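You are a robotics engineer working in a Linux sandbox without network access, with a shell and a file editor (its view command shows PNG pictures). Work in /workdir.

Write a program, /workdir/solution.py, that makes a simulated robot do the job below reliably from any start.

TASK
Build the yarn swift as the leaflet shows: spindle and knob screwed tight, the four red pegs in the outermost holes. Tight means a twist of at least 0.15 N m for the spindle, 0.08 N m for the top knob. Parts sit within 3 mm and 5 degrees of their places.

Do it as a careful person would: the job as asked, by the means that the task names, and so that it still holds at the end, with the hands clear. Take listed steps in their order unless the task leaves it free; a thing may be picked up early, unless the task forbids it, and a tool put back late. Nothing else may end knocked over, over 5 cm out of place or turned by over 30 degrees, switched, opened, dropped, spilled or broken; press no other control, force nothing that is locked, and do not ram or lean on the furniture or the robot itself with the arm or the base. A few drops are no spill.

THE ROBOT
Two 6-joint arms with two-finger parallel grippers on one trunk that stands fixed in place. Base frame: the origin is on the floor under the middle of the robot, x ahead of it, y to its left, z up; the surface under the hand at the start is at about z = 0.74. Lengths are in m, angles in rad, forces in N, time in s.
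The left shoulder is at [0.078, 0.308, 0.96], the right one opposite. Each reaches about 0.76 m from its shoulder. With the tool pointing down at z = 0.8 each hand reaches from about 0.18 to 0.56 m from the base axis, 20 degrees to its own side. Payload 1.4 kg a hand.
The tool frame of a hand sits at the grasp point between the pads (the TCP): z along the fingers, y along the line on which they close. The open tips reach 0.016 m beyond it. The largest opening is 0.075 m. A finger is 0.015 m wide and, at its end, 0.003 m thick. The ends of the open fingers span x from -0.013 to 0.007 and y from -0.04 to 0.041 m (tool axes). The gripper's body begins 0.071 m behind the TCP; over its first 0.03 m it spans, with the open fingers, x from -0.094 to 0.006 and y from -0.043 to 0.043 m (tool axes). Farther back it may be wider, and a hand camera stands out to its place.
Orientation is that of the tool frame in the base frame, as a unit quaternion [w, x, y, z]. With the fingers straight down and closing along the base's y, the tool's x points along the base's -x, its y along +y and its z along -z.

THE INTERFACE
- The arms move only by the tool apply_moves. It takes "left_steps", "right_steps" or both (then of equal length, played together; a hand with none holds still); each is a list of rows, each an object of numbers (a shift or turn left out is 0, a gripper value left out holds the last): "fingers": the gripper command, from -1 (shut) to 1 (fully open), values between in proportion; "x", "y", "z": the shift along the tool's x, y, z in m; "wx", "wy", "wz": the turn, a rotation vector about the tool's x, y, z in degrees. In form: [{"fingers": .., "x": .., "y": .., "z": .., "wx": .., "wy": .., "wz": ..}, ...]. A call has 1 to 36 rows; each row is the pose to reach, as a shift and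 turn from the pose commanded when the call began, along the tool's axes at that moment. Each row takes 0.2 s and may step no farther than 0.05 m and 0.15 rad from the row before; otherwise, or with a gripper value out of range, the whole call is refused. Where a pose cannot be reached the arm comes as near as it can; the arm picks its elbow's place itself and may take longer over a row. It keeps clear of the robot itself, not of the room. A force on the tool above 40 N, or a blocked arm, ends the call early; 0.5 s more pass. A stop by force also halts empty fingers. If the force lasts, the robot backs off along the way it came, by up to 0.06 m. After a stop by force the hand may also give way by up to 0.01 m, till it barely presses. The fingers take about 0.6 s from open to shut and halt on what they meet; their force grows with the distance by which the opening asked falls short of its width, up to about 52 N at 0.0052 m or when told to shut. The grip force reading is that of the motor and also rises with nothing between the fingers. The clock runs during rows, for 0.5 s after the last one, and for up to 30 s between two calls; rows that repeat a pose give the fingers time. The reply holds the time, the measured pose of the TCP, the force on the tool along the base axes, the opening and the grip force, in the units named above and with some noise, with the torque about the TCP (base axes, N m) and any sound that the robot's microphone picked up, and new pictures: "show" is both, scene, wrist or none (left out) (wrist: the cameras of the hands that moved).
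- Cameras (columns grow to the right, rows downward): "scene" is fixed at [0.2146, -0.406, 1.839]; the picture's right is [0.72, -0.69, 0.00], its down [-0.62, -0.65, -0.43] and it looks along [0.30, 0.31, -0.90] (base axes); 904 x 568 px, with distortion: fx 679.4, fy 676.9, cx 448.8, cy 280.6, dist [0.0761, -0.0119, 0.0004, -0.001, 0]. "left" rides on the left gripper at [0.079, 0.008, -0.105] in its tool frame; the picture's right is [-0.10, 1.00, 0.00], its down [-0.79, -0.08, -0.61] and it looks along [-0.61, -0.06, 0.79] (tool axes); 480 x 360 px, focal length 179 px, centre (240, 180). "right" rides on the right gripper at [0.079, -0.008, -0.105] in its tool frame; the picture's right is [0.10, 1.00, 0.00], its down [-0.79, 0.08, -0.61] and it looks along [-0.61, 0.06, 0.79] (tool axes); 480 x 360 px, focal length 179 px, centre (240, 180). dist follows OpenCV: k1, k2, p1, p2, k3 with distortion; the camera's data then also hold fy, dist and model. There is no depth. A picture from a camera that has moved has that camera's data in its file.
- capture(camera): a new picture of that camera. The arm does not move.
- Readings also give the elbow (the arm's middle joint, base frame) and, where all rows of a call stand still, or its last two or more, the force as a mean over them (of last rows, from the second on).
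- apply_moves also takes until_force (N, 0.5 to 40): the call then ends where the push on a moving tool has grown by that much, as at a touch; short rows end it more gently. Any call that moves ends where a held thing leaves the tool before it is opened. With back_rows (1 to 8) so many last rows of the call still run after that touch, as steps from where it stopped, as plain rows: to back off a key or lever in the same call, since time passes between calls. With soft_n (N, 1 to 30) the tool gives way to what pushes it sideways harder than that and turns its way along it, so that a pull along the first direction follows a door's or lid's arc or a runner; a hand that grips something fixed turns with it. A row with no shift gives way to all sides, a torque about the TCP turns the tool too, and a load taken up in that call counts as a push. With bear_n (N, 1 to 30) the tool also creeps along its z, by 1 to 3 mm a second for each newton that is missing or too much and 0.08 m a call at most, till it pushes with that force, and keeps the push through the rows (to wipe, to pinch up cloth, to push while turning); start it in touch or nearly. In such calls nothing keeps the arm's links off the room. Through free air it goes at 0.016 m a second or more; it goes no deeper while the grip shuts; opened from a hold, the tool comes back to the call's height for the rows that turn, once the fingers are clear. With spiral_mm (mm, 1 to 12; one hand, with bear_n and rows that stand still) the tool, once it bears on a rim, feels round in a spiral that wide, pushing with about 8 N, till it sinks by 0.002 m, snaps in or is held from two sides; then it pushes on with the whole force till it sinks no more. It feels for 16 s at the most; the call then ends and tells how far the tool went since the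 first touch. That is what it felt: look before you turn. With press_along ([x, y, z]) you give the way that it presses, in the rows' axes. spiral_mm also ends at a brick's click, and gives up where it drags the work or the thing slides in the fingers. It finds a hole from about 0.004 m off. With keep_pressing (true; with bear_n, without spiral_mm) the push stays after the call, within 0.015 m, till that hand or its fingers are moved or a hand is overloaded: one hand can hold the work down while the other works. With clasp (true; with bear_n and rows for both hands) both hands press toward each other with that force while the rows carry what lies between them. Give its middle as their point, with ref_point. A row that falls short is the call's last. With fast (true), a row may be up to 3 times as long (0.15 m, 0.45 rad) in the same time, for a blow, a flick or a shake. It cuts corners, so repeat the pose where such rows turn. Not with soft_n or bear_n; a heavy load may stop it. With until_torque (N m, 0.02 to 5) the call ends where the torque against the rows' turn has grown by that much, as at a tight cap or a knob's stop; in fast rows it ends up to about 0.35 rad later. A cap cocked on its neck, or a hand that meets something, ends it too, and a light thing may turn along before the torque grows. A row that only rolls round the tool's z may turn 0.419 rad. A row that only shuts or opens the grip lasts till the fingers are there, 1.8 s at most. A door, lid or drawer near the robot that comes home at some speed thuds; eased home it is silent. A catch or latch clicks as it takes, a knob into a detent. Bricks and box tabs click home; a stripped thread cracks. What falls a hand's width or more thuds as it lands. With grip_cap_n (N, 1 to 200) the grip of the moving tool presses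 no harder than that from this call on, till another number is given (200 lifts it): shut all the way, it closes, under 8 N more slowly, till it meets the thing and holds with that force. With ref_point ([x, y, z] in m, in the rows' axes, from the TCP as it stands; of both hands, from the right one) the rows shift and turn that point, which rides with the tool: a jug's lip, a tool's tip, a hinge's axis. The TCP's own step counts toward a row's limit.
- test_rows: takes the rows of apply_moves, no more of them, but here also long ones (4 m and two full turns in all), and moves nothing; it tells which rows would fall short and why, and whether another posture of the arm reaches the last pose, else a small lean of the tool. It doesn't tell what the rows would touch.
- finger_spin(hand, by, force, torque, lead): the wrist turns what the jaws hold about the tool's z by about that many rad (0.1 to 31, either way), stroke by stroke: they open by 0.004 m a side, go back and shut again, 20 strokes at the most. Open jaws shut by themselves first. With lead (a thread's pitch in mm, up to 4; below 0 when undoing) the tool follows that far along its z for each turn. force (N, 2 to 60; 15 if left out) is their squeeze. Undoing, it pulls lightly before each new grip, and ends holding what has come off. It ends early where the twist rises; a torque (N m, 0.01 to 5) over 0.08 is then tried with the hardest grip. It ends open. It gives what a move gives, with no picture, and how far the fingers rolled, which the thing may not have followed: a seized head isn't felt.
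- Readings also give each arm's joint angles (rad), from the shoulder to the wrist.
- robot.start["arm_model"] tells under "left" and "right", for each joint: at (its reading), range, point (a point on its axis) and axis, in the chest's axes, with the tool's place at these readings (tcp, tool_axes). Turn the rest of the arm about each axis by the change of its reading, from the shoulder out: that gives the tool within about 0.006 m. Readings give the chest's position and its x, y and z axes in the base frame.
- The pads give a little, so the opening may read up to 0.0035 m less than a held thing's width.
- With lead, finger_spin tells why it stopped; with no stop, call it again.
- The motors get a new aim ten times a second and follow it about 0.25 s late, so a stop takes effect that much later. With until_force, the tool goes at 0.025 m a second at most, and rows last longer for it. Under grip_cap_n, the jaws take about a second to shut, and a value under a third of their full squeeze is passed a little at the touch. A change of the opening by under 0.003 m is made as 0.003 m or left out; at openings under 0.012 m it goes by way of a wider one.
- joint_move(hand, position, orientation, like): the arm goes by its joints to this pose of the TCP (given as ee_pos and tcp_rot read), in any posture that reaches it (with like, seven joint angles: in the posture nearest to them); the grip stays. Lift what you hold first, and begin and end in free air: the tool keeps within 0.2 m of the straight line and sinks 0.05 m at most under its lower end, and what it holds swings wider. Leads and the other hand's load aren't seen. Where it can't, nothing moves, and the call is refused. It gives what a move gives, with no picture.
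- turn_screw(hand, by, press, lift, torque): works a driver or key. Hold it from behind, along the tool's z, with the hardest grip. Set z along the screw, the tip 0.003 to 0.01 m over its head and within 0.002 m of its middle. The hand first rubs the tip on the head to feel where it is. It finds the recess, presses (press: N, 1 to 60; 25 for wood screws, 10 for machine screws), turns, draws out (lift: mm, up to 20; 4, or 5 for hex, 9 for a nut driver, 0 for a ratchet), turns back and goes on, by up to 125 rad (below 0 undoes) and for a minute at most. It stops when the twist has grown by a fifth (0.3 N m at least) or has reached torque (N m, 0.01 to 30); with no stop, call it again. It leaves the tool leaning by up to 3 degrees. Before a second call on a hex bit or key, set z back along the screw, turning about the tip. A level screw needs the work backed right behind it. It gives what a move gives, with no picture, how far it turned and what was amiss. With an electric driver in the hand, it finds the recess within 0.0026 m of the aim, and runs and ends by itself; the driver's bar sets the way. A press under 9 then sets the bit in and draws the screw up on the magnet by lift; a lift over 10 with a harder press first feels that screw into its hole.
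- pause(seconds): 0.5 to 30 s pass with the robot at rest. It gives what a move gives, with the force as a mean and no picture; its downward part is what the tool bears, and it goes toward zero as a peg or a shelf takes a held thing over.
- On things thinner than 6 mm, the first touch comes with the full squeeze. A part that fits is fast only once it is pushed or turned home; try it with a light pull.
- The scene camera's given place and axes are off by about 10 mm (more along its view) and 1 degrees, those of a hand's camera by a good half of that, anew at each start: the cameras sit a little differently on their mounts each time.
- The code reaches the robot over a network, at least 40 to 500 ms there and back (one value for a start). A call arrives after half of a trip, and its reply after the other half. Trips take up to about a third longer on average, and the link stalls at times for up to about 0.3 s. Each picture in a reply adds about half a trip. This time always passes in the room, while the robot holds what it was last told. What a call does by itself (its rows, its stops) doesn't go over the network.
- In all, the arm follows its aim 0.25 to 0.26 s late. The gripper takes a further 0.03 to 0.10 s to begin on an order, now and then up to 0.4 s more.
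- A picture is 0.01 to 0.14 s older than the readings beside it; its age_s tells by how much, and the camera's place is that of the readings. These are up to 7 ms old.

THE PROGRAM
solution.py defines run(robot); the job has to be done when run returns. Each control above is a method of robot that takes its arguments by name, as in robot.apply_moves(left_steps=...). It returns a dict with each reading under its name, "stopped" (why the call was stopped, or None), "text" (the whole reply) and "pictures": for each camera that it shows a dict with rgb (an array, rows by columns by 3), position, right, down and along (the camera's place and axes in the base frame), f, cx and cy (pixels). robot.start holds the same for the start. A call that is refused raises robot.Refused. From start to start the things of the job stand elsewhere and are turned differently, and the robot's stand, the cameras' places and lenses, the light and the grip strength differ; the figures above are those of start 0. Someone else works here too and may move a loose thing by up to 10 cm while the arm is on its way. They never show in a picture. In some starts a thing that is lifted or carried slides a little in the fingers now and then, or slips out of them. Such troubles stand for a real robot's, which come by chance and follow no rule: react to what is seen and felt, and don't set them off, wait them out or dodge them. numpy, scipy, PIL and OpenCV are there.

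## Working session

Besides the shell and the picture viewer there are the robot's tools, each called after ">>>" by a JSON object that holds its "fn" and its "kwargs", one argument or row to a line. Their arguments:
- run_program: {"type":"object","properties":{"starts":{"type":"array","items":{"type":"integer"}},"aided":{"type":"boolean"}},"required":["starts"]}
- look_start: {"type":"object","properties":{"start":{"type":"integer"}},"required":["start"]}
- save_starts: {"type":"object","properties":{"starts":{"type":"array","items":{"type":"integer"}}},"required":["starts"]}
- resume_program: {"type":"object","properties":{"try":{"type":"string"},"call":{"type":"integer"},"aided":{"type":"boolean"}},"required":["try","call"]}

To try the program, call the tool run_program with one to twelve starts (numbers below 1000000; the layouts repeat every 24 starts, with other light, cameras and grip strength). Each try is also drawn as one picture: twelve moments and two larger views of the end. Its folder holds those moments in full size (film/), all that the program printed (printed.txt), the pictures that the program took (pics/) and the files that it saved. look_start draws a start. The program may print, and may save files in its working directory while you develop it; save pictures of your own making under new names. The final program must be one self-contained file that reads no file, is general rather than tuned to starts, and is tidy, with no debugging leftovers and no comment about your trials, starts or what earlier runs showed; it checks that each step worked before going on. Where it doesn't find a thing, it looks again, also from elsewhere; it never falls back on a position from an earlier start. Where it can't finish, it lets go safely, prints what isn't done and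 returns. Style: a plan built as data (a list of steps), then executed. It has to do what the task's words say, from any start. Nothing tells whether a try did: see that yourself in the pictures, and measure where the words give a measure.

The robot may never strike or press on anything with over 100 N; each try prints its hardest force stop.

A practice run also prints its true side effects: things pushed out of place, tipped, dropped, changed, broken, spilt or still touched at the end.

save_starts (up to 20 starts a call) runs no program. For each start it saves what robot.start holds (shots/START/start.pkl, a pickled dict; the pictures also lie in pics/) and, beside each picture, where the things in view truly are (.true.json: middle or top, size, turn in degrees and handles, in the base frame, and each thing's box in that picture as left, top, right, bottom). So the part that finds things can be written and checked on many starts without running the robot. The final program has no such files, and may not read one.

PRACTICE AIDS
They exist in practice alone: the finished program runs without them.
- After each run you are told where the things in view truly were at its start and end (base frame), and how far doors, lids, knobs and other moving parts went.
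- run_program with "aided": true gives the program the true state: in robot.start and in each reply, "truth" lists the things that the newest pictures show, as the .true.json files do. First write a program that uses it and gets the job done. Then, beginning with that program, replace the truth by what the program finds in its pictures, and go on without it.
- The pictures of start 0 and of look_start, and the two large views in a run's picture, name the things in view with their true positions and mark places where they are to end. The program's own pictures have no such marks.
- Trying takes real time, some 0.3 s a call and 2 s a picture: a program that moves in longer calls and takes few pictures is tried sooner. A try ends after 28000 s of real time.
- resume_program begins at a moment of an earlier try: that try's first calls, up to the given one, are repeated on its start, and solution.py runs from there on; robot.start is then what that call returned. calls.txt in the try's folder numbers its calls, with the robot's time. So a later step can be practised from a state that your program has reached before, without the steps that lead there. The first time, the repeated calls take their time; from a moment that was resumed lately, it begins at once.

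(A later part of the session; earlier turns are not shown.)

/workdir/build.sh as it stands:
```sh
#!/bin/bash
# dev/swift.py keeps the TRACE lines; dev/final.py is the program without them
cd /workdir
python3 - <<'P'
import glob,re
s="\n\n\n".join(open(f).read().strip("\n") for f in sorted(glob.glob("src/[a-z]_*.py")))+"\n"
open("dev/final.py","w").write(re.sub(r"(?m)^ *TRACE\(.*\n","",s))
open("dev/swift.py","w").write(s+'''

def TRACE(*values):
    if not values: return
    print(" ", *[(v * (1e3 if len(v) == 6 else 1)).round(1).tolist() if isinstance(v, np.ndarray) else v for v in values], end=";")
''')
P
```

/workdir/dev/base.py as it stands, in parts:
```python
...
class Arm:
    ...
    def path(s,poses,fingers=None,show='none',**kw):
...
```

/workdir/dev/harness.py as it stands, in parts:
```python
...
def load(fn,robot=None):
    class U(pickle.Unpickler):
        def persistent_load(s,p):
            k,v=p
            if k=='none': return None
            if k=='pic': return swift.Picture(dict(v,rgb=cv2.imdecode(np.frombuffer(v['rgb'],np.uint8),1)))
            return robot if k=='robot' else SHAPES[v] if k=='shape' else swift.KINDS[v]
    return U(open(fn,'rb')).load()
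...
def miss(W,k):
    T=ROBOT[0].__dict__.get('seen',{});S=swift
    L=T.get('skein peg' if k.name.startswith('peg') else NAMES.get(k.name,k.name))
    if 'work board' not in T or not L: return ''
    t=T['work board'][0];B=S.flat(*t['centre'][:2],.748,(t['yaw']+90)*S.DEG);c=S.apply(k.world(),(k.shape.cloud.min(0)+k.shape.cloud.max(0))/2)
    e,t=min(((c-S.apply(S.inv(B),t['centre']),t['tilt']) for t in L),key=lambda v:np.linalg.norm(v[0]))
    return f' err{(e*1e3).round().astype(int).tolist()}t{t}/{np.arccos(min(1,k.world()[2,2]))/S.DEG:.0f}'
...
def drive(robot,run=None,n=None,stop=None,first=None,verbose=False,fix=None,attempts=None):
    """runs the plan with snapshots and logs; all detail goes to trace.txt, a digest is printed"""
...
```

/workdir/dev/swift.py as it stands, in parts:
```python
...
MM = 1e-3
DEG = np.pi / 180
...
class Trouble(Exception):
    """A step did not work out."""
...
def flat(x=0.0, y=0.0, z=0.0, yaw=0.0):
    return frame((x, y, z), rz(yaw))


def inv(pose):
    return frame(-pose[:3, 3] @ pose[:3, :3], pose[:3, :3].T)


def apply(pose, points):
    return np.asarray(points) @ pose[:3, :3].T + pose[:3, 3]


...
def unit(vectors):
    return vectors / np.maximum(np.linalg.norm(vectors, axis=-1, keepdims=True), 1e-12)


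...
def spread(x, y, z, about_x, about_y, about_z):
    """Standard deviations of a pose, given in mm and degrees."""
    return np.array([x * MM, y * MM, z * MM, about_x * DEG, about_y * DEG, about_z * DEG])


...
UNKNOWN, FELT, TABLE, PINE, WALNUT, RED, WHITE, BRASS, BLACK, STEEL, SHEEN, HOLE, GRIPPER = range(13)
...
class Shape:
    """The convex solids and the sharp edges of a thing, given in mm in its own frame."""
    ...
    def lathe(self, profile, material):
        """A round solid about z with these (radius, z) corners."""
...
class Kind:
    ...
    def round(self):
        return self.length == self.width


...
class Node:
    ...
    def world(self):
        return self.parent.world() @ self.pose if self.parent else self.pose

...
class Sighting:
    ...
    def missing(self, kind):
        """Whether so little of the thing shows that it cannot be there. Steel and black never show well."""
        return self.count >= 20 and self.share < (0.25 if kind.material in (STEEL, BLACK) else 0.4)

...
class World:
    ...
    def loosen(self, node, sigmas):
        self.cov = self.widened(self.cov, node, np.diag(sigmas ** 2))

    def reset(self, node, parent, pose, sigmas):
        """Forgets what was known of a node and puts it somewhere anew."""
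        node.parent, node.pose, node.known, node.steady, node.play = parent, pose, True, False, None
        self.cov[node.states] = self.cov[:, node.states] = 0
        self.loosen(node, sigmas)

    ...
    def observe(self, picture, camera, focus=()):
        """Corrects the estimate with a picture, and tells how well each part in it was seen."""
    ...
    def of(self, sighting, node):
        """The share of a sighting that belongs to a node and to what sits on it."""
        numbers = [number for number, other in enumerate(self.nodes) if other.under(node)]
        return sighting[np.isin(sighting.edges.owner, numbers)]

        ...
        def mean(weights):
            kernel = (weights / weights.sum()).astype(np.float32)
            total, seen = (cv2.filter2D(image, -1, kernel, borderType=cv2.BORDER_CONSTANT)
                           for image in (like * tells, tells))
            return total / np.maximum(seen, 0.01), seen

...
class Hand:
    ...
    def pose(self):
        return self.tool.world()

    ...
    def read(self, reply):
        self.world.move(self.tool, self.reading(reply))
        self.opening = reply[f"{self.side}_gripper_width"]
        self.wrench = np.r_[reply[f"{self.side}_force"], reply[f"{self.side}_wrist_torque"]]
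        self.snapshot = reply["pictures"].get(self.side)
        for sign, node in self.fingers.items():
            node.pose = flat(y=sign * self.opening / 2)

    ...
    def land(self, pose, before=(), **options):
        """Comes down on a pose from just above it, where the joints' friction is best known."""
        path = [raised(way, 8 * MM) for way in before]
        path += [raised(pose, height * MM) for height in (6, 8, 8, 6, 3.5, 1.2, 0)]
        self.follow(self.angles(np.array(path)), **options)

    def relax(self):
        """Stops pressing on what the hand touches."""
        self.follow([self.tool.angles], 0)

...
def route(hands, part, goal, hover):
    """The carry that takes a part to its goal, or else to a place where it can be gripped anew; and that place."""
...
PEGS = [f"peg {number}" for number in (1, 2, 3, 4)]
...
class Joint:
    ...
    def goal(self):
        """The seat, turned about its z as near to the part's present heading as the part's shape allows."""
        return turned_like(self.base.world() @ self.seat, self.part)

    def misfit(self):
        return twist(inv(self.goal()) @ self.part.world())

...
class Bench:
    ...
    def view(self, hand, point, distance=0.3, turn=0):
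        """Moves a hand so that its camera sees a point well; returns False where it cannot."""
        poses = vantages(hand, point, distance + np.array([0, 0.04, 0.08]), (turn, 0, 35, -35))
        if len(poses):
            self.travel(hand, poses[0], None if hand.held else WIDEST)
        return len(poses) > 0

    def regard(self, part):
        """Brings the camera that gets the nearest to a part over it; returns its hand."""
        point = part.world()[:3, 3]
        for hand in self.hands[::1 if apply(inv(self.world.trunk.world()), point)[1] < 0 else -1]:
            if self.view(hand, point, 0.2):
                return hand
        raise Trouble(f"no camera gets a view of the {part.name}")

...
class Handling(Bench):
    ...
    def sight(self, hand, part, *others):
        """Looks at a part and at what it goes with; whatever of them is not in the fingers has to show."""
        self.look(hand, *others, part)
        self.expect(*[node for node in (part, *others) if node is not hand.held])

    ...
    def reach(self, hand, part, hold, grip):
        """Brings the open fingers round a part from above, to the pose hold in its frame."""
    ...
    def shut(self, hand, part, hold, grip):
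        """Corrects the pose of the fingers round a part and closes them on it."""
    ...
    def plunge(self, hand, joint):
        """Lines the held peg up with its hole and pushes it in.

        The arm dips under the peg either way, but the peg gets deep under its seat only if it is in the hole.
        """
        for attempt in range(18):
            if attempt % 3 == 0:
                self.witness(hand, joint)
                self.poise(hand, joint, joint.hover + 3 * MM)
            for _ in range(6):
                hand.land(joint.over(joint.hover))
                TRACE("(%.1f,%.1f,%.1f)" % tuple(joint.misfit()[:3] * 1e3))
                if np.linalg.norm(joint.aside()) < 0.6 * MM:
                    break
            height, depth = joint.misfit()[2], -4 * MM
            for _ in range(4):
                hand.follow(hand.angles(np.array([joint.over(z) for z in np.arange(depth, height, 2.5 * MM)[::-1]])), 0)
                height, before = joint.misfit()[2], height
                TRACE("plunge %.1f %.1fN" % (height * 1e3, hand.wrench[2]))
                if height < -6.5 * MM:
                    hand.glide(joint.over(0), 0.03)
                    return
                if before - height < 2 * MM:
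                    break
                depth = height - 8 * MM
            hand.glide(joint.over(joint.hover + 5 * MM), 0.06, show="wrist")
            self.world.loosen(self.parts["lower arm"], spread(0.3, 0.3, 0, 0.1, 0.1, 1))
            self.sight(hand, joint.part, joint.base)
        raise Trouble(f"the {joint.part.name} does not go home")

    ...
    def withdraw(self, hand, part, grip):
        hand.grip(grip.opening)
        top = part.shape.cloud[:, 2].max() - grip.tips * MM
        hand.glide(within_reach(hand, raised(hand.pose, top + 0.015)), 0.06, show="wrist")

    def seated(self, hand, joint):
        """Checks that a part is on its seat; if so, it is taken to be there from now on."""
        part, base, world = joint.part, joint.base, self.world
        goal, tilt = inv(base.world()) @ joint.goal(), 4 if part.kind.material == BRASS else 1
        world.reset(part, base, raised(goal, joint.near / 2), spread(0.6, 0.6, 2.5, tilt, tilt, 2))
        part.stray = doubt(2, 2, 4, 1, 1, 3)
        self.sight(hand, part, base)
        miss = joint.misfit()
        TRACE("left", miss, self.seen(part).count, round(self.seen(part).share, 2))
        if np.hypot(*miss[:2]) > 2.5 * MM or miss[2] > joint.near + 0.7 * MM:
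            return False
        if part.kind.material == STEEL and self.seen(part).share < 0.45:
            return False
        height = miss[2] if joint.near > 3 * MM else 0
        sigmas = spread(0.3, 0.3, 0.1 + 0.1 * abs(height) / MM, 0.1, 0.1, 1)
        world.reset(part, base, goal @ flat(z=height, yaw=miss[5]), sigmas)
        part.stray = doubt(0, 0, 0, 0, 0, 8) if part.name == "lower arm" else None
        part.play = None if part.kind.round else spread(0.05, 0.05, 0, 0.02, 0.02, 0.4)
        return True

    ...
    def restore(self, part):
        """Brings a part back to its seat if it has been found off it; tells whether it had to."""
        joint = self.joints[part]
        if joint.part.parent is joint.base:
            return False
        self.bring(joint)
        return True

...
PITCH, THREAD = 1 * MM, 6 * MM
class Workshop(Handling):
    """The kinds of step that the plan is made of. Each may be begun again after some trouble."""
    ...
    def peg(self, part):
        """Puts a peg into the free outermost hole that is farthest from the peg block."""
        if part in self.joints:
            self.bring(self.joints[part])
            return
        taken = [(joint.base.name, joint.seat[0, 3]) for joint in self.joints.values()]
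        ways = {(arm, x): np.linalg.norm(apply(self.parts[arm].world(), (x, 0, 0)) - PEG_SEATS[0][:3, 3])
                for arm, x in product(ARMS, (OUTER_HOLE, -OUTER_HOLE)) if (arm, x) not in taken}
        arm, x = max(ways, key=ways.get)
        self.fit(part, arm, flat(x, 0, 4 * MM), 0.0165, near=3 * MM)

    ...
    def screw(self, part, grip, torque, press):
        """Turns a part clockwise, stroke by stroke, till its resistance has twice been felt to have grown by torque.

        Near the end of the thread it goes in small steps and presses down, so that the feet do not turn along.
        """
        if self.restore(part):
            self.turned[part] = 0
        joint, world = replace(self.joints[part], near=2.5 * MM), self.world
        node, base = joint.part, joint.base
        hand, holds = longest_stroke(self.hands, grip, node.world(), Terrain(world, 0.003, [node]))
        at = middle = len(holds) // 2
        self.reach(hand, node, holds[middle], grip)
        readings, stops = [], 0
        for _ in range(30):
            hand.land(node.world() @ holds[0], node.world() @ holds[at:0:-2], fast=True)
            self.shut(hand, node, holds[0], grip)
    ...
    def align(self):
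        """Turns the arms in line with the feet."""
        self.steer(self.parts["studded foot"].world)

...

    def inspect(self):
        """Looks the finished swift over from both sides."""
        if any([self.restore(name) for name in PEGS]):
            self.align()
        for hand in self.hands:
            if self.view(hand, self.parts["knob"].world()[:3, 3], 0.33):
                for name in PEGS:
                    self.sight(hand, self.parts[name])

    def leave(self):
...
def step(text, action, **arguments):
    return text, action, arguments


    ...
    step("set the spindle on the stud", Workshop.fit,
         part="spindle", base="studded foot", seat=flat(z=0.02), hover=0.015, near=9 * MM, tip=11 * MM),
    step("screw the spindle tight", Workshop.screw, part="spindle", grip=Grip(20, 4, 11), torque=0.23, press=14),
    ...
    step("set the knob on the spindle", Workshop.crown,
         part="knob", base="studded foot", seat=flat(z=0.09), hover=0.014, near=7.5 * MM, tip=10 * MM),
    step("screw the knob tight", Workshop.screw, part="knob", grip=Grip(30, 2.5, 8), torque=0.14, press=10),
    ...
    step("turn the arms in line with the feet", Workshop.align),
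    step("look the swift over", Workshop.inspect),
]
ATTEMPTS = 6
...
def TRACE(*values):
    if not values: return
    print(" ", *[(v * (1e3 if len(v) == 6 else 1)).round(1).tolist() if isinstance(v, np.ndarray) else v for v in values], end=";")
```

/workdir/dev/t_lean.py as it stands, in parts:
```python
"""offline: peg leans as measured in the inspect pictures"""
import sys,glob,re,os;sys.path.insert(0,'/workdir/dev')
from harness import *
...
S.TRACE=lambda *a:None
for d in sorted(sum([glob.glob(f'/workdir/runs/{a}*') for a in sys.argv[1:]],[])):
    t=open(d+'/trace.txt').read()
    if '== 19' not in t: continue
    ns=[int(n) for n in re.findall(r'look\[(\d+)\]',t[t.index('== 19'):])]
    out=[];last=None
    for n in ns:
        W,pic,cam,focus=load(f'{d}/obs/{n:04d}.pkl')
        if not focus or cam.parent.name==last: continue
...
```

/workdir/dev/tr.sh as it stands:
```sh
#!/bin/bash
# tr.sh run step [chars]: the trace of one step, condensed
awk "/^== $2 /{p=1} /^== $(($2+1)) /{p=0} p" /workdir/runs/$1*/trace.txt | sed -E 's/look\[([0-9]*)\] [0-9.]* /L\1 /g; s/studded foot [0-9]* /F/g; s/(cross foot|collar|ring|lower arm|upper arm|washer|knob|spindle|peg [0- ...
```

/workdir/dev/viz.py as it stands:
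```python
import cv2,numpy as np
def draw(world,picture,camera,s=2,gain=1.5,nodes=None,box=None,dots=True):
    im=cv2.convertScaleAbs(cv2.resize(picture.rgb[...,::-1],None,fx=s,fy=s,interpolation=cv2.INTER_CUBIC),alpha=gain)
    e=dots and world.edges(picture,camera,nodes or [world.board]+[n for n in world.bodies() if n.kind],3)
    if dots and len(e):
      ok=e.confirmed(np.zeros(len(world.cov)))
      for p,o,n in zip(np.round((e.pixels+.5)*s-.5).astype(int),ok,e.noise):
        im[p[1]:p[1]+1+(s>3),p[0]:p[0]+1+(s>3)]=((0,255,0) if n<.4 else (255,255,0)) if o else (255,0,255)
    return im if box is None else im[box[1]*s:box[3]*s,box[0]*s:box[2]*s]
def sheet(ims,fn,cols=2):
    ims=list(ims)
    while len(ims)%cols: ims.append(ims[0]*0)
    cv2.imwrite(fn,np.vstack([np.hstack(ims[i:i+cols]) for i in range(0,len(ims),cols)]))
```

```bash
cd /workdir; export OMP_NUM_THREADS=1 OPENBLAS_NUM_THREADS=1; cat > dev/t_wash.py <<'P'
"""offline: the washer's look after its release, with wider tilt priors"""
import sys,glob,re,os;sys.path.insert(0,'/workdir/dev')
from harness import *
import swift as S
S.TRACE=lambda *a:None
for d in sorted(sum([glob.glob(f'/workdir/runs/{a}*') for a in sys.argv[1:]],[])):
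    t=open(d+'/trace.txt').read()
    t9=t[t.index('== 9'):t.index('== 10')];t9=t9.split('\n== 9')[0]
    n=int(re.findall(r'look\[(\d+)\]',t9)[-1]);out=[]
    tr=re.findall(r'\(\[\d+, -?\d+, (\d+)\], -?[\d.]+, (\d+)\)',t9)[0]
    for extra in (0,7,12):
        W,pic,cam,focus=load(f'{d}/obs/{n:04d}.pkl');p=focus[-1]
        W.loosen(p,S.spread(0,0,0,extra,extra,0))
        seen=W.observe(pic,cam,focus)
        out.append(f'| t{np.arccos(min(1,p.pose[2,2]))/S.DEG:.0f} z{p.pose[2,3]*1e3-86:.1f} r{np.hypot(*p.pose[:2,3])*1e3:.1f} {W.of(seen,p).share:.2f}')
    print(d[-12:],tr,*out)
P
python3 dev/t_wash.py 057_ 054_
```

```text
054_start130 ('839', '15') | t14 z2.2 r1.3 0.60 | t16 z2.0 r0.9 0.59 | t17 z2.3 r1.1 0.50
054_start131 ('839', '14') | t8 z2.7 r1.3 0.60 | t8 z2.7 r1.3 0.58 | t20 z3.7 r2.2 0.74
054_start132 ('839', '14') | t12 z0.4 r2.3 0.78 | t15 z0.1 r2.3 0.90 | t16 z-0.1 r2.4 0.86
054_start138 ('836', '0') | t4 z-1.1 r0.6 0.62 | t4 z-1.5 r0.5 0.65 | t5 z-1.6 r0.4 0.65
054_start139 ('839', '14') | t11 z2.4 r1.5 0.80 | t12 z2.8 r1.3 0.79 | t12 z2.9 r1.2 0.80
054_start140 ('839', '15') | t9 z0.8 r2.1 0.97 | t10 z0.7 r2.1 0.97 | t11 z0.7 r2.1 0.97
054_start141 ('839', '15') | t10 z2.1 r1.5 0.87 | t10 z2.1 r1.4 0.88 | t10 z2.1 r1.4 0.88
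054_start142 ('839', '15') | t17 z-0.1 r1.7 0.63 | t18 z-0.1 r1.7 0.62 | t19 z0.3 r1.3 0.72
054_start143 ('839', '15') | t16 z1.0 r0.4 0.55 | t18 z0.9 r0.4 0.58 | t18 z0.7 r0.4 0.58
054_start144 ('839', '14') | t13 z1.6 r0.4 0.58 | t14 z1.1 r0.6 0.59 | t15 z1.0 r0.7 0.59
054_start145 ('836', '0') | t4 z-0.6 r1.4 0.88 | t5 z-0.7 r1.6 0.85 | t6 z-0.5 r1.4 0.85
054_start146 ('836', '0') | t5 z-0.6 r0.7 0.84 | t5 z-0.5 r0.7 0.82 | t5 z-0.4 r0.7 0.82
057_start131 ('836', '0') | t6 z-0.0 r0.6 0.86 | t6 z-0.0 r0.6 0.88 | t6 z0.0 r0.6 0.88
057_start138 ('836', '0') | t3 z-1.2 r0.4 0.94 | t3 z-1.2 r0.5 0.91 | t3 z-1.2 r0.5 0.94
057_start144 ('839', '15') | t11 z0.3 r0.4 0.32 | t19 z1.4 r0.3 0.34 | t26 z2.6 r0.7 0.33
057_start150 ('839', '14') | t7 z1.4 r0.6 0.35 | t19 z1.9 r0.9 0.45 | t20 z1.8 r0.7 0.45
057_start151 ('839', '14') | t12 z1.4 r0.7 0.33 | t18 z1.2 r0.5 0.37 | t35 z1.1 r0.7 0.39
057_start152 ('836', '0') | t3 z0.9 r0.5 0.81 | t8 z0.9 r0.4 0.88 | t3 z0.5 r0.6 0.85
057_start153 ('839', '14') | t11 z2.9 r1.2 0.59 | t13 z2.1 r0.9 0.55 | t14 z2.1 r0.9 0.55
057_start154 ('839', '15') | t9 z1.5 r1.9 0.68 | t19 z1.1 r1.3 0.83 | t22 z0.8 r1.3 0.88
057_start155 ('839', '15') | t0 z0.2 r2.7 0.00 | t0 z-0.1 r2.9 0.00 | t0 z-0.1 r3.0 0.00
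057_start156 ('839', '14') | t11 z2.5 r2.0 0.85 | t13 z2.7 r1.9 0.88 | t12 z2.8 r1.9 0.84
057_start157 ('839', '14') | t16 z3.7 r1.7 0.71 | t16 z4.9 r1.1 0.77 | t17 z4.4 r1.4 0.74
057_start158 ('839', '14') | t11 z3.6 r1.0 0.81 | t13 z3.8 r0.8 0.77 | t13 z3.6 r1.0 0.77
```

```bash
cd /workdir; export OMP_NUM_THREADS=1 OPENBLAS_NUM_THREADS=1; dev/tr.sh 057_start155 10 900; head -12 dev/zoom.py; python3 dev/zoom.py washer 45 5 057_start155:247 057_start155:252 057_start144:270 057_start150:240
```

```text
== 10 see that the washer lies flat @252 t=555 L253 F0.78 34:0.97 left [-0.4,-1.0,-0.1,-1.1,-54.2,-0.0] 34 0.97; L256 F0.81 64:0.97 left [-0.3,0.1,-0.0,35.5,-36.1,0.6] 64 0.97; L260 F0.91 52:0.98 left [0.1,0.1,-0.8,-61.0,69.5,2.1] 52 0.98; L263 F0.77 19:1.00 left [-0.1,0.2,-0.2,-5.2,60.5,0.2] 19 1.0; truth [([430,83,836],-84.0,0)] foot [([430,83,764],-92.0,0)] studd [-1,-1,-1] washe [-1,-1,-1]

"""zoom.py part half scale run:n ... : crops round a part, raw above and with the model below"""
import sys,glob; sys.path.insert(0,'/workdir/dev')
from harness import *
from swift import *
from viz import *
name,h,s=sys.argv[1],int(sys.argv[2]),int(sys.argv[3]);A=[];B=[]
for a in sys.argv[4:]:
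    run,n=a.split(':');d=glob.glob(f'/workdir/runs/{run}*')[0]
    W,pic,cam,focus=load(f'{d}/obs/{int(n):04d}.pkl');seen=W.observe(pic,cam,focus)
    k=next(k for k in W.nodes if k.name==name);c=pic.project(apply(inv(cam.world())@k.world(),k.shape.cloud.mean(0))).astype(int)
    c=np.clip(c,h,pic.size-h);box=[c[0]-h,c[1]-h,c[0]+h,c[1]+h];print(a,W.of(seen,k).count,round(W.of(seen,k).share,2))
    A.append(draw(W,pic,cam,s,2.0,nodes=[W.table],box=box,dots=False).copy());B.append(draw(W,pic,cam,s,2.0,nodes=[k],box=box,dots=True).copy())
  STRAYED washer;057_start155:247 0 0.0
057_start155:252 0 0.0
057_start144:270 57 0.32
057_start150:240 63 0.35
```

View /workdir/tmp/w.png

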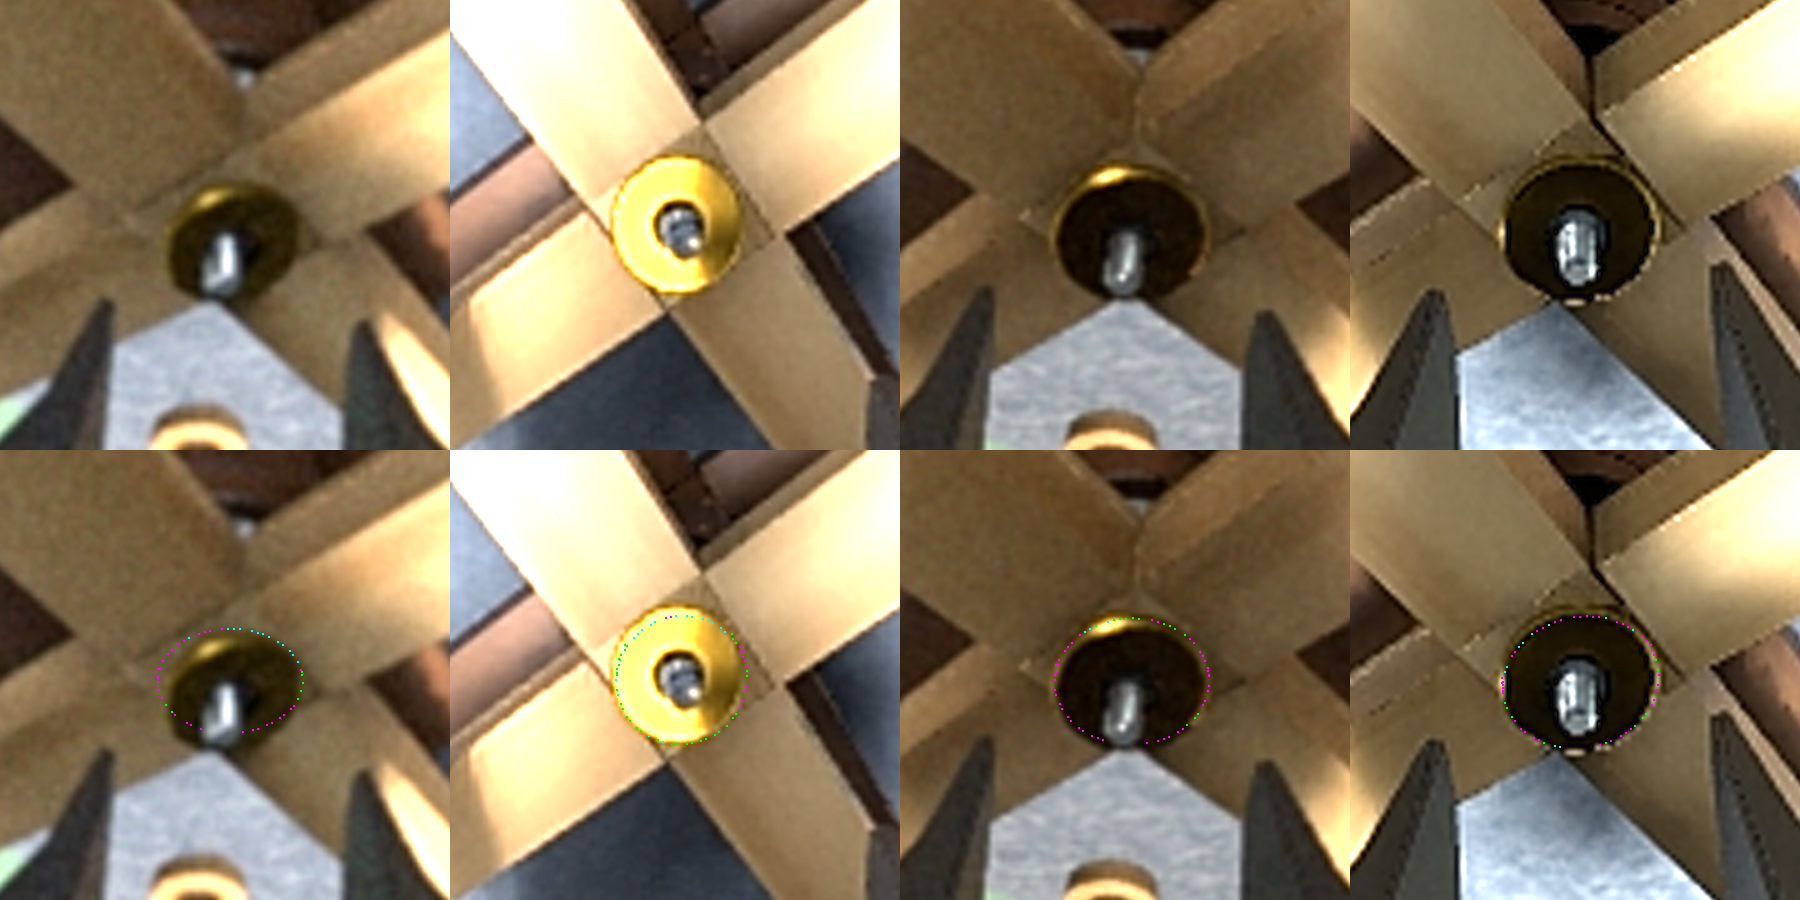

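```bash
cd /workdir; export OMP_NUM_THREADS=1 OPENBLAS_NUM_THREADS=1; python3 - <<'P'
import sys,pickle,glob,numpy as np;sys.path.insert(0,'dev')
from harness import *
import swift as S
d='runs/057_start153'
for n,name,kw,r in pickle.load(open(d+'/log.pkl','rb')):
    tr=r.get('truth') or [];tr=tr['things'] if isinstance(tr,dict) else tr
    if n in (284,296,299,300,303,308,311,314,315,327):
        T={x['name']:x for x in tr};B=S.flat(.43,0,.748,0)
        s=''
        if os.path.exists(f'{d}/obs/{n:04d}.pkl'):
            W,pic,cam,focus=load(f'{d}/obs/{n:04d}.pkl');W.observe(pic,cam,focus);N={k.name:k for k in W.nodes}
            s=f"est foot {N['studded foot'].world()[:2,3]*1e3} arm {N['lower arm'].world()[:2,3]*1e3} knob {N['knob'].world()[:3,3]*1e3}"
        print(n,{k[:5]:((S.apply(S.inv(B),T[k]['centre'])*1e3).round(1).tolist(),T[k]['tilt']) for k in('studded foot','top knob') if k in T},s)
P
python3 dev/zoom.py knob 50 4 057_start153:300 057_start153:303 057_start153:308 057_start153:327
```

```text
284 {'studd': ([-9.0, 35.0, 16.0], 0), 'top k': ([-8.0, 31.0, 136.0], 0)} est foot [-9.53 34.31] arm [-9.56 34.78] knob [ -7.6   32.31 125.75]
296 {'studd': ([-9.0, 35.0, 16.0], 0), 'top k': ([-10.0, 33.0, 110.0], 1)} est foot [-9.49 34.27] arm [-9.59 34.69] knob [-9.29 34.11 99.51]
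299 {'studd': ([-9.0, 34.0, 16.0], 0), 'top k': ([-9.0, 34.0, 106.0], 0)} 
300 {'studd': ([-9.0, 34.0, 16.0], 0), 'top k': ([-9.0, 34.0, 106.0], 0)} est foot [-9.49 34.25] arm [-9.57 34.64] knob [-8.46 36.01 95.58]
303 {'studd': ([-9.0, 34.0, 16.0], 0), 'top k': ([-9.0, 34.0, 106.0], 0)} est foot [-9.49 34.26] arm [-9.55 34.56] knob [-7.72 36.44 94.02]
  STRAYED knob;308 {'studd': ([-9.0, 34.0, 16.0], 0), 'top k': ([-9.0, 34.0, 106.0], 0)} est foot [-9.48 34.2 ] arm [-9.52 34.41] knob [-6.39 31.17 89.45]
311 {'studd': ([-9.0, 34.0, 16.0], 0), 'top k': ([-9.0, 34.0, 106.0], 0)} est foot [-9.52 34.08] arm [-9.54 34.13] knob [-7.28 31.94 94.07]
314 {'studd': ([-15.0, 39.0, 16.0], 0), 'top k': ([-9.0, 34.0, 131.0], 1)} est foot [-9.53 34.05] arm [-9.68 34.25] knob [ -4.33  30.17 122.26]
  STRAYED knob STRAYED studded foot;315 {'studd': ([-15.0, 39.0, 16.0], 0), 'top k': ([-15.0, 39.0, 139.0], 8)} est foot [-15.75  37.88] arm [-15.83  38.08] knob [-15.58  38.03 129.31]
327 {'studd': ([-15.0, 38.0, 16.0], 0), 'top k': ([-15.0, 38.0, 106.0], 0)} est foot [-15.96  37.63] arm [-15.99  37.7 ] knob [-14.34  36.21  94.73]
057_start153:300 60 0.72
057_start153:303 72 0.72
  STRAYED knob;057_start153:308 51 0.75
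057_start153:327 75 0.72
```

View /workdir/tmp/w.png

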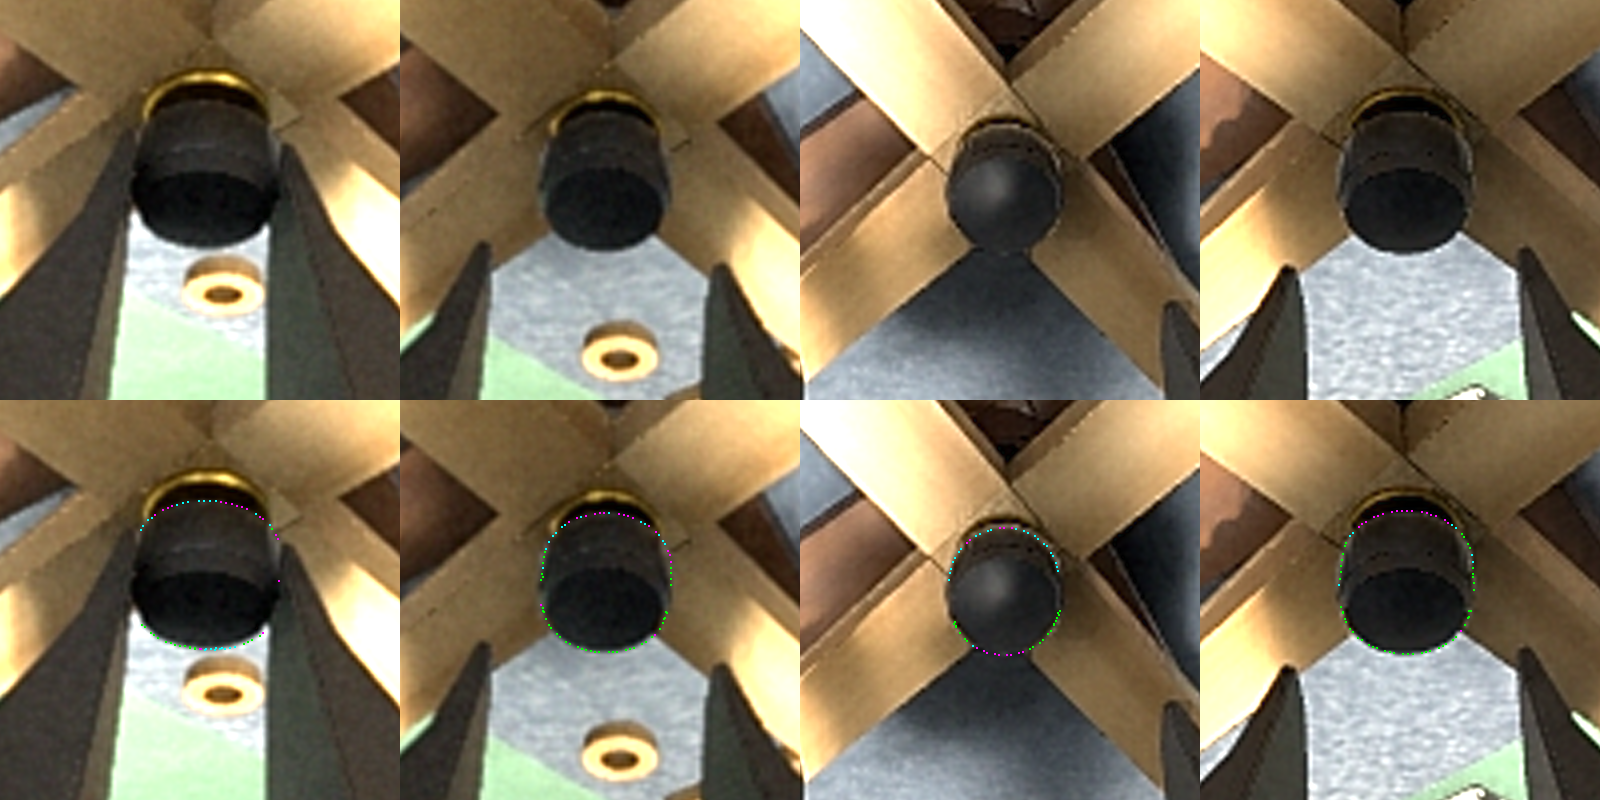

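```bash
cd /workdir; export OMP_NUM_THREADS=1 OPENBLAS_NUM_THREADS=1; sed -n 205,235p src/b_shapes.py; for k in 11 12 5 4 2; do echo "step $k"; for d in runs/05[47]_start*; do awk "/^== $k /{p=1} /^== $(($k+1)) /{p=0} p" $d/trace.txt | grep -o "left \[[^]]*\]" | head -1 | sed -E 's/left \[([^,]*), ([^,]*), ([^,]*),.*/\1 \2 \3/' | awk '{printf "%.1f/%.1f ", sqrt($1*$1+$2*$2), $3}'; done; echo; done
```

```text
    width: float
    level: float            # ... at the height where that shows best
    grip: Grip
    weight: float = 0       # in N

    @property
    def round(self):
        return self.length == self.width


FOOT = (WALNUT, 240, 40, 14, Grip(40, 3, 11, (-55, -38, 38, 55)), 1.3)
ARM = (PINE, 420, 28, 13, Grip(28, 2.5, 10, (-70, -50, -34, 34, 50, 70)), 1.1)
KINDS = {
    "studded foot": Kind(lapped_bar(240, 40, 20, WALNUT, True).lathe([(3, 10), (3, 31)], STEEL), *FOOT),
    "cross foot": Kind(lapped_bar(240, 40, 20, WALNUT, False).hole(0, 20, 3.6), *FOOT),
    "lower arm": Kind(long_arm(True), *ARM),
    "upper arm": Kind(long_arm(False), *ARM),
    "collar": Kind(Shape().lathe([(22, 0), (22, 40)], WALNUT).hole(0, 40, 5.4),
                   WALNUT, 44, 44, 22, Grip(44, 10, 24), 0.4),
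    "ring": Kind(Shape().lathe([(17, 0), (17, 8)], WHITE).hole(0, 8, 5.4),
                 WHITE, 34, 34, 8, Grip(34, 1, 5)),
    "washer": Kind(Shape().lathe([(13.4, 0), (13.4, 3)], BRASS),
                   BRASS, 27, 27, 2, Grip(27, -0.5, 1.5)),
    "knob": Kind(Shape().lathe([(15, 0), (15, 11), (13.8, 15), (9, 18), (1, 19)], BLACK),
                 BLACK, 30, 30, 9, Grip(30, 2, 8)),
    "spindle": Kind(Shape().lathe([(10, 0), (10, 19.7)], STEEL).lathe([(10, 19.7), (4.9, 25.5)], SHEEN)
                    .lathe([(4.9, 25.5), (4.9, 70), (2.8, 70), (2.8, 80)], STEEL),
                    STEEL, 20, 20, 20, Grip(10, 34, 50), 0.8),
    "peg": Kind(Shape().lathe([(4.5, 0), (4.5, 20), (7, 23), (5.8, 79.5), (8, 87), (7.5, 93.5), (5.5, 96)], RED),
                RED, 15, 15, 90, Grip(13, 54, 70)),
}
step 11
1.7/4.6 1.7/4.2 1.0/5.5 1.3/4.9 0.6/6.5 1.6/5.2 1.7/5.8 1.8/5.5 1.2/5.3 2.0/4.2 1.4/4.9 1.4/5.5 1.0/5.3 1.2/5.1 2.0/4.4 0.9/6.1 1.9/4.2 2.1/4.0 3.0/3.9 1.6/4.7 1.7/5.0 1.3/5.4 1.0/5.8 0.9/5.1 
step 12
0.7/-2.2 0.6/-1.3 0.8/-1.6 0.6/-0.1 0.6/-0.0 1.1/-1.7 0.9/-1.4 0.9/-1.6 0.5/-0.5 1.3/-2.5 0.6/-0.9 1.3/-2.0 1.6/-3.3 0.2/-0.1 0.5/-0.5 1.6/-2.7 1.9/-3.6 1.5/-2.6 1.4/-2.5 0.6/-0.8 1.9/-3.1 1.1/-1.4 0.5/-1.3 1.4/-2.1 
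step 5
0.2/0.8 0.1/0.4 0.3/-0.3 0.5/0.3 0.5/0.0 0.7/0.5 0.3/0.2 0.5/0.6 0.5/0.1 0.6/0.0 0.5/0.1 0.5/-0.0 0.4/0.7 1.0/-0.5 0.7/0.3 1.0/-0.2 0.9/-0.1 0.1/0.5 0.8/-0.7 0.4/0.3 0.5/0.4 0.6/-0.5 0.6/-0.2 0.6/2.5 
step 4
0.2/0.1 0.9/-0.1 0.4/-0.0 0.4/-0.1 0.3/-0.4 0.5/-0.2 0.6/0.0 0.4/-0.4 1.0/-0.2 0.4/-0.2 0.5/0.4 0.8/-0.3 0.3/0.2 0.2/-0.7 0.2/-0.1 0.4/-0.3 0.5/-0.5 0.2/0.4 0.3/0.2 0.7/-0.1 0.4/-0.1 0.4/-0.1 0.7/-0.3 0.6/-0.0 
step 2
0.4/8.4 0.9/7.3 0.1/8.1 0.2/8.3 0.7/7.5 1.0/7.8 0.6/7.6 0.6/7.1 0.4/8.3 0.4/8.2 0.6/7.6 0.2/8.6 0.6/7.7 0.6/7.8 0.5/8.3 0.9/7.3 0.8/7.3 0.7/6.9 0.9/8.1 0.5/7.6 0.6/7.7 0.3/8.5 0.6/8.4 0.3/7.6 
```

```bash
cd /workdir; export OMP_NUM_THREADS=1 OPENBLAS_NUM_THREADS=1; for k in 2 3; do awk "/^== $k /{p=1} /^== $(($k+1)) /{p=0} p" runs/057_start15[0-3]/trace.txt | grep -o "truth [^f]*" | tr '\n' ' '; echo; done; cat > dev/t_knob.py <<'P'
"""offline: knob profiles against the bias of its estimate"""
import sys,glob,re,os;sys.path.insert(0,'/workdir/dev')
from harness import *
import swift as S
from multiprocessing import Pool
S.TRACE=lambda *a:None
cases=[]
for d in sorted(glob.glob('/workdir/runs/05[47]_start*')):
    t=open(d+'/trace.txt').read()
    if '== 13' not in t: continue
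    for k,z in((11,96),(12,90)):
        s=t[t.index(f'== {k}'):t.index(f'== {k+1}')];s=s[:s.index('left [')]
        cases.append((d,int(re.findall(r'look\[(\d+)\]',s)[-1]),z))
def test(prof):
    shape=S.Shape().lathe(prof,S.BLACK);R={96:[],90:[]}
    for d,n,z in cases:
        W,pic,cam,focus=load(f'{d}/obs/{n:04d}.pkl');p=focus[-1];p.shape=shape
        seen=W.observe(pic,cam,focus);ray=S.unit((p.world()-cam.world())[:3,3]*[1,1,0])
        off=p.parent.world()[:3,:3]@p.pose[:3,3]*1e3
        R[z].append((off@ray,np.hypot(*off[:2]),off[2]-z,W.of(seen,p).share))
    return str(prof)+''.join(f'\n   {z}: mean {np.mean(v,0).round(2)} sd {np.std(v,0).round(2)} max lat {np.max(v,0)[1]:.1f}' for z,v in R.items())
P=eval(sys.argv[1])
with Pool(6) as pool:
    for r in pool.imap(test,P): print(r)
P
nproc; python3 dev/t_knob.py "[[(15,0),(15,11),(13.8,15),(9,18),(1,19)],[(14.6,0),(14.6,11),(13.5,15),(9,18),(1,19)],[(14.6,0),(14.6,11),(13.5,14.5),(9,17),(1,18)],[(13,0),(14.7,4),(15,11),(13.8,15),(9,18),(1,19)],[(13,0),(14.7,4),(14.8,10),(13.5,14.5),(9,17),(1,18)],[(15,0),(15,11),(13.5,14.5),(9,17),(1,18)]]"
```

```text
truth [([493, 159, 814], -122.0, 0)]  truth [([482, 12, 814], -110.0, 0)]  truth [([485, 0, 814], -121.0, 0)]  truth [([485, 0, 814], -121.0, 0)]  
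truth [([493, 160, 808], -150.0, 0)]  truth [([481, 15, 808], -134.0, 0)]  truth [([482, -2, 808], -151.0, 0)]  truth [([479, -2, 808], -158.0, 0)]  
1
[(15, 0), (15, 11), (13.8, 15), (9, 18), (1, 19)]
   96: mean [ 1.47  1.49 -0.98  0.77] sd [0.55 0.53 0.62 0.07] max lat 2.8
   90: mean [ 0.95  1.01 -1.65  0.71] sd [0.52 0.48 1.01 0.14] max lat 1.9
[(14.6, 0), (14.6, 11), (13.5, 15), (9, 18), (1, 19)]
   96: mean [0.41 0.62 0.3  0.78] sd [0.59 0.41 0.57 0.06] max lat 1.6
   90: mean [ 0.53  0.72 -0.34  0.73] sd [0.57 0.39 1.08 0.1 ] max lat 1.6
[(14.6, 0), (14.6, 11), (13.5, 14.5), (9, 17), (1, 18)]
   96: mean [0.72 0.8  0.06 0.77] sd [0.55 0.46 1.67 0.07] max lat 2.0
   90: mean [0.47 0.65 0.23 0.73] sd [0.48 0.33 1.02 0.11] max lat 1.5
[(13, 0), (14.7, 4), (15, 11), (13.8, 15), (9, 18), (1, 19)]
   96: mean [ 0.45  0.71 -0.43  0.72] sd [0.7  0.47 1.45 0.05] max lat 1.5
   90: mean [ 0.14  0.53 -0.56  0.71] sd [0.53 0.28 1.03 0.11] max lat 1.1
[(13, 0), (14.7, 4), (14.8, 10), (13.5, 14.5), (9, 17), (1, 18)]
   96: mean [-0.16  0.57  0.65  0.71] sd [0.59 0.29 2.09 0.05] max lat 1.1
   90: mean [0.   0.59 0.8  0.7 ] sd [0.63 0.33 1.11 0.1 ] max lat 1.4
[(15, 0), (15, 11), (13.5, 14.5), (9, 17), (1, 18)]
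   96: mean [1.12 1.15 0.15 0.77] sd [0.47 0.46 0.52 0.06] max lat 2.5
   90: mean [ 1.03  1.08 -0.86  0.71] sd [0.39 0.35 0.75 0.11] max lat 1.7
```

```bash
cd /workdir; for k in 3 1 6 7 14 15 16 17; do echo "step $k"; for d in runs/05[047]_start*; do awk "/^== $k /{p=1} /^== $(($k+1)) /{p=0} p" $d/trace.txt | grep -o "left \[[^]]*\] [0-9]* [0-9.]*" | head -1 | sed -E 's/left \[([^,]*), ([^,]*), ([^,]*),.*\] ([0-9]*) (.*)/\1 \2 \3 \5/' | awk '{printf "%.1f/%.1f/%.1f ", sqrt($1*$1+$2*$2), $3, $4}'; done; echo; done
```

```text
step 3
0.2/2.4/0.9 0.6/1.6/0.8 0.1/2.7/0.8 0.4/2.4/0.9 0.7/1.9/0.8 0.5/1.6/0.8 0.5/1.6/0.8 0.1/1.6/0.8 0.3/2.5/0.9 0.2/3.1/0.9 0.3/2.3/0.8 0.2/2.8/0.8 0.4/1.6/0.9 0.2/2.4/0.9 0.3/1.7/0.9 0.2/2.8/0.8 0.3/2.4/0.8 0.3/2.0/0.8 0.4/2.3/0.8 0.4/1.3/0.8 0.4/2.5/0.8 0.4/1.6/0.8 0.3/2.2/0.8 0.5/2.4/0.9 0.2/1.1/0.7 0.3/2.2/0.8 0.9/1.9/0.8 0.1/2.4/0.8 0.2/1.6/0.8 0.7/2.0/0.8 0.3/2.4/0.9 0.5/3.2/0.8 0.5/3.0/0.8 0.1/2.2/0.8 
step 1
0.5/-0.5/1.0 0.0/-0.5/1.0 0.5/-1.4/1.0 0.8/-0.3/1.0 0.4/-0.4/1.0 2.6/0.1/1.0 0.4/-0.9/0.9 0.5/-0.9/0.9 0.3/-0.2/1.0 0.9/-1.2/0.9 0.5/-1.0/1.0 0.7/-0.4/0.9 0.9/-0.6/1.0 0.3/-0.6/1.0 0.6/-2.0/1.0 0.1/-0.2/0.9 0.3/-1.4/1.0 1.0/-0.7/1.0 0.1/-0.6/1.0 0.2/-0.5/0.9 0.6/-0.9/1.0 0.4/-0.4/0.9 0.4/-0.5/1.0 0.5/-0.3/1.0 0.5/-1.7/1.0 0.4/-1.3/0.9 0.6/-0.3/1.0 0.7/-1.8/0.9 0.1/-0.0/0.9 0.2/-0.3/1.0 0.1/-0.6/1.0 0.4/-0.4/1.0 0.6/-0.4/1.0 1.3/-1.2/1.0 0.4/-0.3/1.0 
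step 6
0.7/0.3/0.9 0.3/0.7/1.0 0.9/0.4/0.8 0.9/0.4/0.9 0.3/0.6/0.9 0.1/0.5/0.9 0.8/0.9/0.9 0.4/0.9/0.9 0.6/0.4/0.9 0.7/0.3/0.9 0.7/0.9/0.9 0.2/0.2/0.9 0.9/0.3/0.9 0.5/0.8/0.8 0.7/0.4/0.9 0.9/0.3/0.9 0.6/0.2/1.0 0.8/0.4/1.0 0.8/0.4/0.9 0.8/0.8/0.9 0.5/0.6/0.9 0.4/0.3/0.9 0.6/0.2/0.9 0.2/0.9/0.8 1.1/0.9/0.9 1.1/0.4/0.9 0.7/0.2/0.9 0.7/0.5/0.8 0.5/0.8/0.8 0.9/0.7/0.9 0.2/0.3/0.9 1.0/0.2/0.9 0.8/0.7/0.9 0.7/0.4/0.9 
step 7
0.2/-0.1/1.0 0.1/-0.5/1.0 0.4/-0.1/1.0 0.3/-0.1/1.0 0.9/0.5/1.0 0.5/0.4/1.0 0.2/0.7/1.0 0.4/-0.3/1.0 0.6/0.3/0.9 0.5/-0.3/1.0 0.2/0.4/1.0 0.1/-0.0/1.0 0.4/-0.3/1.0 0.3/-0.2/1.0 0.6/-0.4/1.0 0.5/-0.0/1.0 0.8/0.2/1.0 0.1/0.2/1.0 1.0/0.4/1.0 0.4/-0.0/1.0 0.2/0.2/1.0 0.5/0.4/0.9 0.1/-0.1/1.0 0.4/-0.2/1.0 0.3/0.4/1.0 0.6/-0.3/1.0 0.3/0.2/1.0 0.3/0.0/1.0 0.3/-0.1/1.0 0.4/0.1/1.0 0.9/-0.1/1.0 0.5/-0.2/1.0 0.1/0.0/1.0 0.5/-0.2/1.0 
step 14
0.5/0.2/0.9 0.3/0.5/1.0 1.0/0.3/1.0 1.0/-1.8/1.0 1.0/0.6/0.9 0.4/-0.2/1.0 0.8/0.7/0.9 0.8/0.5/1.0 0.4/1.3/1.0 1.0/0.4/1.0 1.0/0.2/0.9 1.1/-1.8/0.9 1.5/0.9/0.9 1.1/-1.3/1.0 1.1/0.1/1.0 0.8/0.2/0.9 0.9/1.6/0.9 0.6/1.1/1.0 0.9/1.0/0.9 0.9/0.5/0.9 0.9/0.8/1.0 1.3/-0.2/1.0 0.4/1.0/1.0 1.5/0.3/0.9 0.3/-0.5/0.9 0.9/0.5/1.0 0.7/0.6/0.9 0.8/0.7/0.9 0.8/0.0/0.9 0.7/1.2/0.9 0.9/0.7/0.9 1.1/-0.3/1.0 0.5/-1.8/1.0 
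step 15
0.7/1.3/1.0 0.7/1.4/0.9 0.9/1.2/0.9 0.6/0.2/1.0 0.9/-1.1/0.9 0.2/1.3/0.9 1.0/1.6/0.9 0.4/0.4/0.9 0.1/0.4/0.7 1.1/0.5/0.9 0.3/-0.3/0.8 0.5/-0.5/0.9 1.4/1.6/0.9 0.2/-1.3/0.9 0.6/0.7/0.9 0.9/0.0/0.9 0.4/0.8/0.9 0.9/-1.2/1.0 0.3/-0.1/0.9 0.3/-1.5/0.9 0.4/0.3/1.0 0.7/0.0/0.9 0.8/0.7/0.9 0.6/0.8/1.0 0.4/-0.0/0.9 0.4/0.4/0.9 0.3/-0.8/0.9 1.0/0.4/0.9 0.8/-1.0/0.9 0.9/2.4/1.0 0.7/1.4/0.9 1.2/-0.4/0.9 
step 16
0.9/0.9/0.9 0.4/0.3/1.0 0.7/0.6/1.0 0.4/-0.5/1.0 0.4/1.0/1.0 0.2/1.4/1.0 0.8/1.1/1.0 0.1/0.8/1.0 0.7/0.7/1.0 0.3/0.0/1.0 0.4/0.8/1.0 1.1/2.0/1.0 0.4/1.4/1.0 0.5/0.8/1.0 0.5/0.8/1.0 0.1/1.0/1.0 0.8/1.7/1.0 0.2/0.5/1.0 0.5/0.4/1.0 0.9/1.4/1.0 0.3/1.3/1.0 0.5/1.2/1.0 0.2/0.6/0.9 0.3/0.2/1.0 0.3/1.0/1.0 0.4/0.8/1.0 0.6/1.0/1.0 0.4/1.2/1.0 0.5/1.7/1.0 1.3/0.7/1.0 0.4/0.3/1.0 0.6/1.6/0.9 
step 17
0.8/0.7/0.9 0.5/0.8/0.9 0.4/1.3/0.9 0.7/0.6/1.0 0.6/-0.3/1.0 0.7/2.3/0.9 0.6/1.2/1.0 0.3/0.6/1.0 0.4/1.2/1.0 0.3/1.9/1.0 0.0/0.2/1.0 0.4/1.6/0.9 0.7/1.8/1.0 0.7/0.9/1.0 0.2/0.1/1.0 0.3/0.6/1.0 0.4/0.6/1.0 0.4/1.0/1.0 0.4/0.2/0.9 1.1/2.2/0.9 0.6/0.9/0.9 0.4/2.2/1.0 0.4/-0.2/1.0 1.3/1.0/1.0 0.4/1.7/1.0 0.2/1.0/1.0 0.2/1.8/1.0 0.4/0.1/1.0 0.2/0.8/0.9 0.4/3.1/0.9 0.4/-0.5/0.9 0.3/2.5/1.0 
```

```bash
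cd /workdir; python3 - <<'P'
import sys; sys.path.insert(0,'dev'); from rep import rep
rep('[(15, 0), (15, 11), (13.8, 15), (9, 18), (1, 19)]','[(14.7, 0), (14.7, 11), (13.5, 15), (9, 18), (1, 19)]')
rep('''        """Whether so little of the thing shows that it cannot be there. Steel and black never show well."""
        return self.count >= 20 and self.share < (0.25 if kind.material in (STEEL, BLACK) else 0.4)''',
'''        """Whether so little of the thing shows that it cannot be there. Metal and black never show well."""
        return self.count >= 20 and self.share < (0.25 if kind.material in (STEEL, BRASS, BLACK) else 0.4)''')
rep('''                depth = height - 8 * MM
''','''                depth = max(height - 8 * MM, depth - 4.5 * MM)
''')
rep('height = miss[2] if joint.near > 3 * MM else 0','height = miss[2] if joint.near > 5 * MM else 0')
rep('joint, world = replace(self.joints[part], near=2.5 * MM), self.world','joint, world = replace(self.joints[part], near=self.joints[part].near - THREAD), self.world')
rep('hover=0.015, near=9 * MM, tip=11 * MM','hover=0.015, near=10.5 * MM, tip=11 * MM')
rep('hover=0.014, near=7.5 * MM, tip=10 * MM','hover=0.014, near=8.5 * MM, tip=10 * MM')
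rep('0.0165, near=3 * MM)','0.0165, near=4 * MM)')
rep('''    def inspect(self):
        """Looks the finished swift over from both sides."""
        if any([self.restore(name) for name in PEGS]):
            self.align()
        for hand in self.hands:
            if self.view(hand, self.parts["knob"].world()[:3, 3], 0.33):
                for name in PEGS:
                    self.sight(hand, self.parts[name])
''','''    def straighten(self, part):
        """Looks whether a peg leans in its hole, as it may after the arms have rocked, and if so sets it upright."""
        if self.restore(part):
            self.align()
        joint = self.joints[part]
        node, grip = joint.part, joint.part.kind.grip
        for _ in range(4):
            hand = self.regard(node)
            self.world.reset(node, joint.base, joint.seat, spread(0.3, 0.3, 0.1, 3, 3, 0))
            self.sight(hand, node, joint.base)
            TRACE("lean", joint.misfit())
            if np.linalg.norm(joint.misfit()[3:5]) < 2.5 * DEG:
                return
            carry, _ = route(self.hands, node, joint.goal(), 0)
            hand, hold = carry.hand, inv(node.world()) @ carry.take
            self.reach(hand, node, hold, grip)
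            self.shut(hand, node, hold, grip)
            hand.land(joint.goal() @ hold)
            hand.relax()
            self.withdraw(hand, node, grip)
        raise Trouble(f"{part} does not stand upright")
''')
rep('''    step("look the swift over", Workshop.inspect),
''','''    *[step(f"see that {name} stands upright", Workshop.straighten, part=name) for name in PEGS],
''')
P
./build.sh; python3 dev/lint.py; cat > solution.py <<'P'
import sys; sys.path.insert(0,'/workdir/dev')
from harness import *
def run(robot): drive(robot,'057_start155',475,verbose=True,attempts=4)
P
grep -n "^ *47[3-7]" runs/057_start155/calls.txt | cut -c1-150
```

```text
2116 lines
473:473 1218.9 s apply_moves
474:474 1220.3 s apply_moves
475:475 1222.2 s apply_moves
476:476 1228.1 s apply_moves
477:477 1233.7 s apply_moves
```

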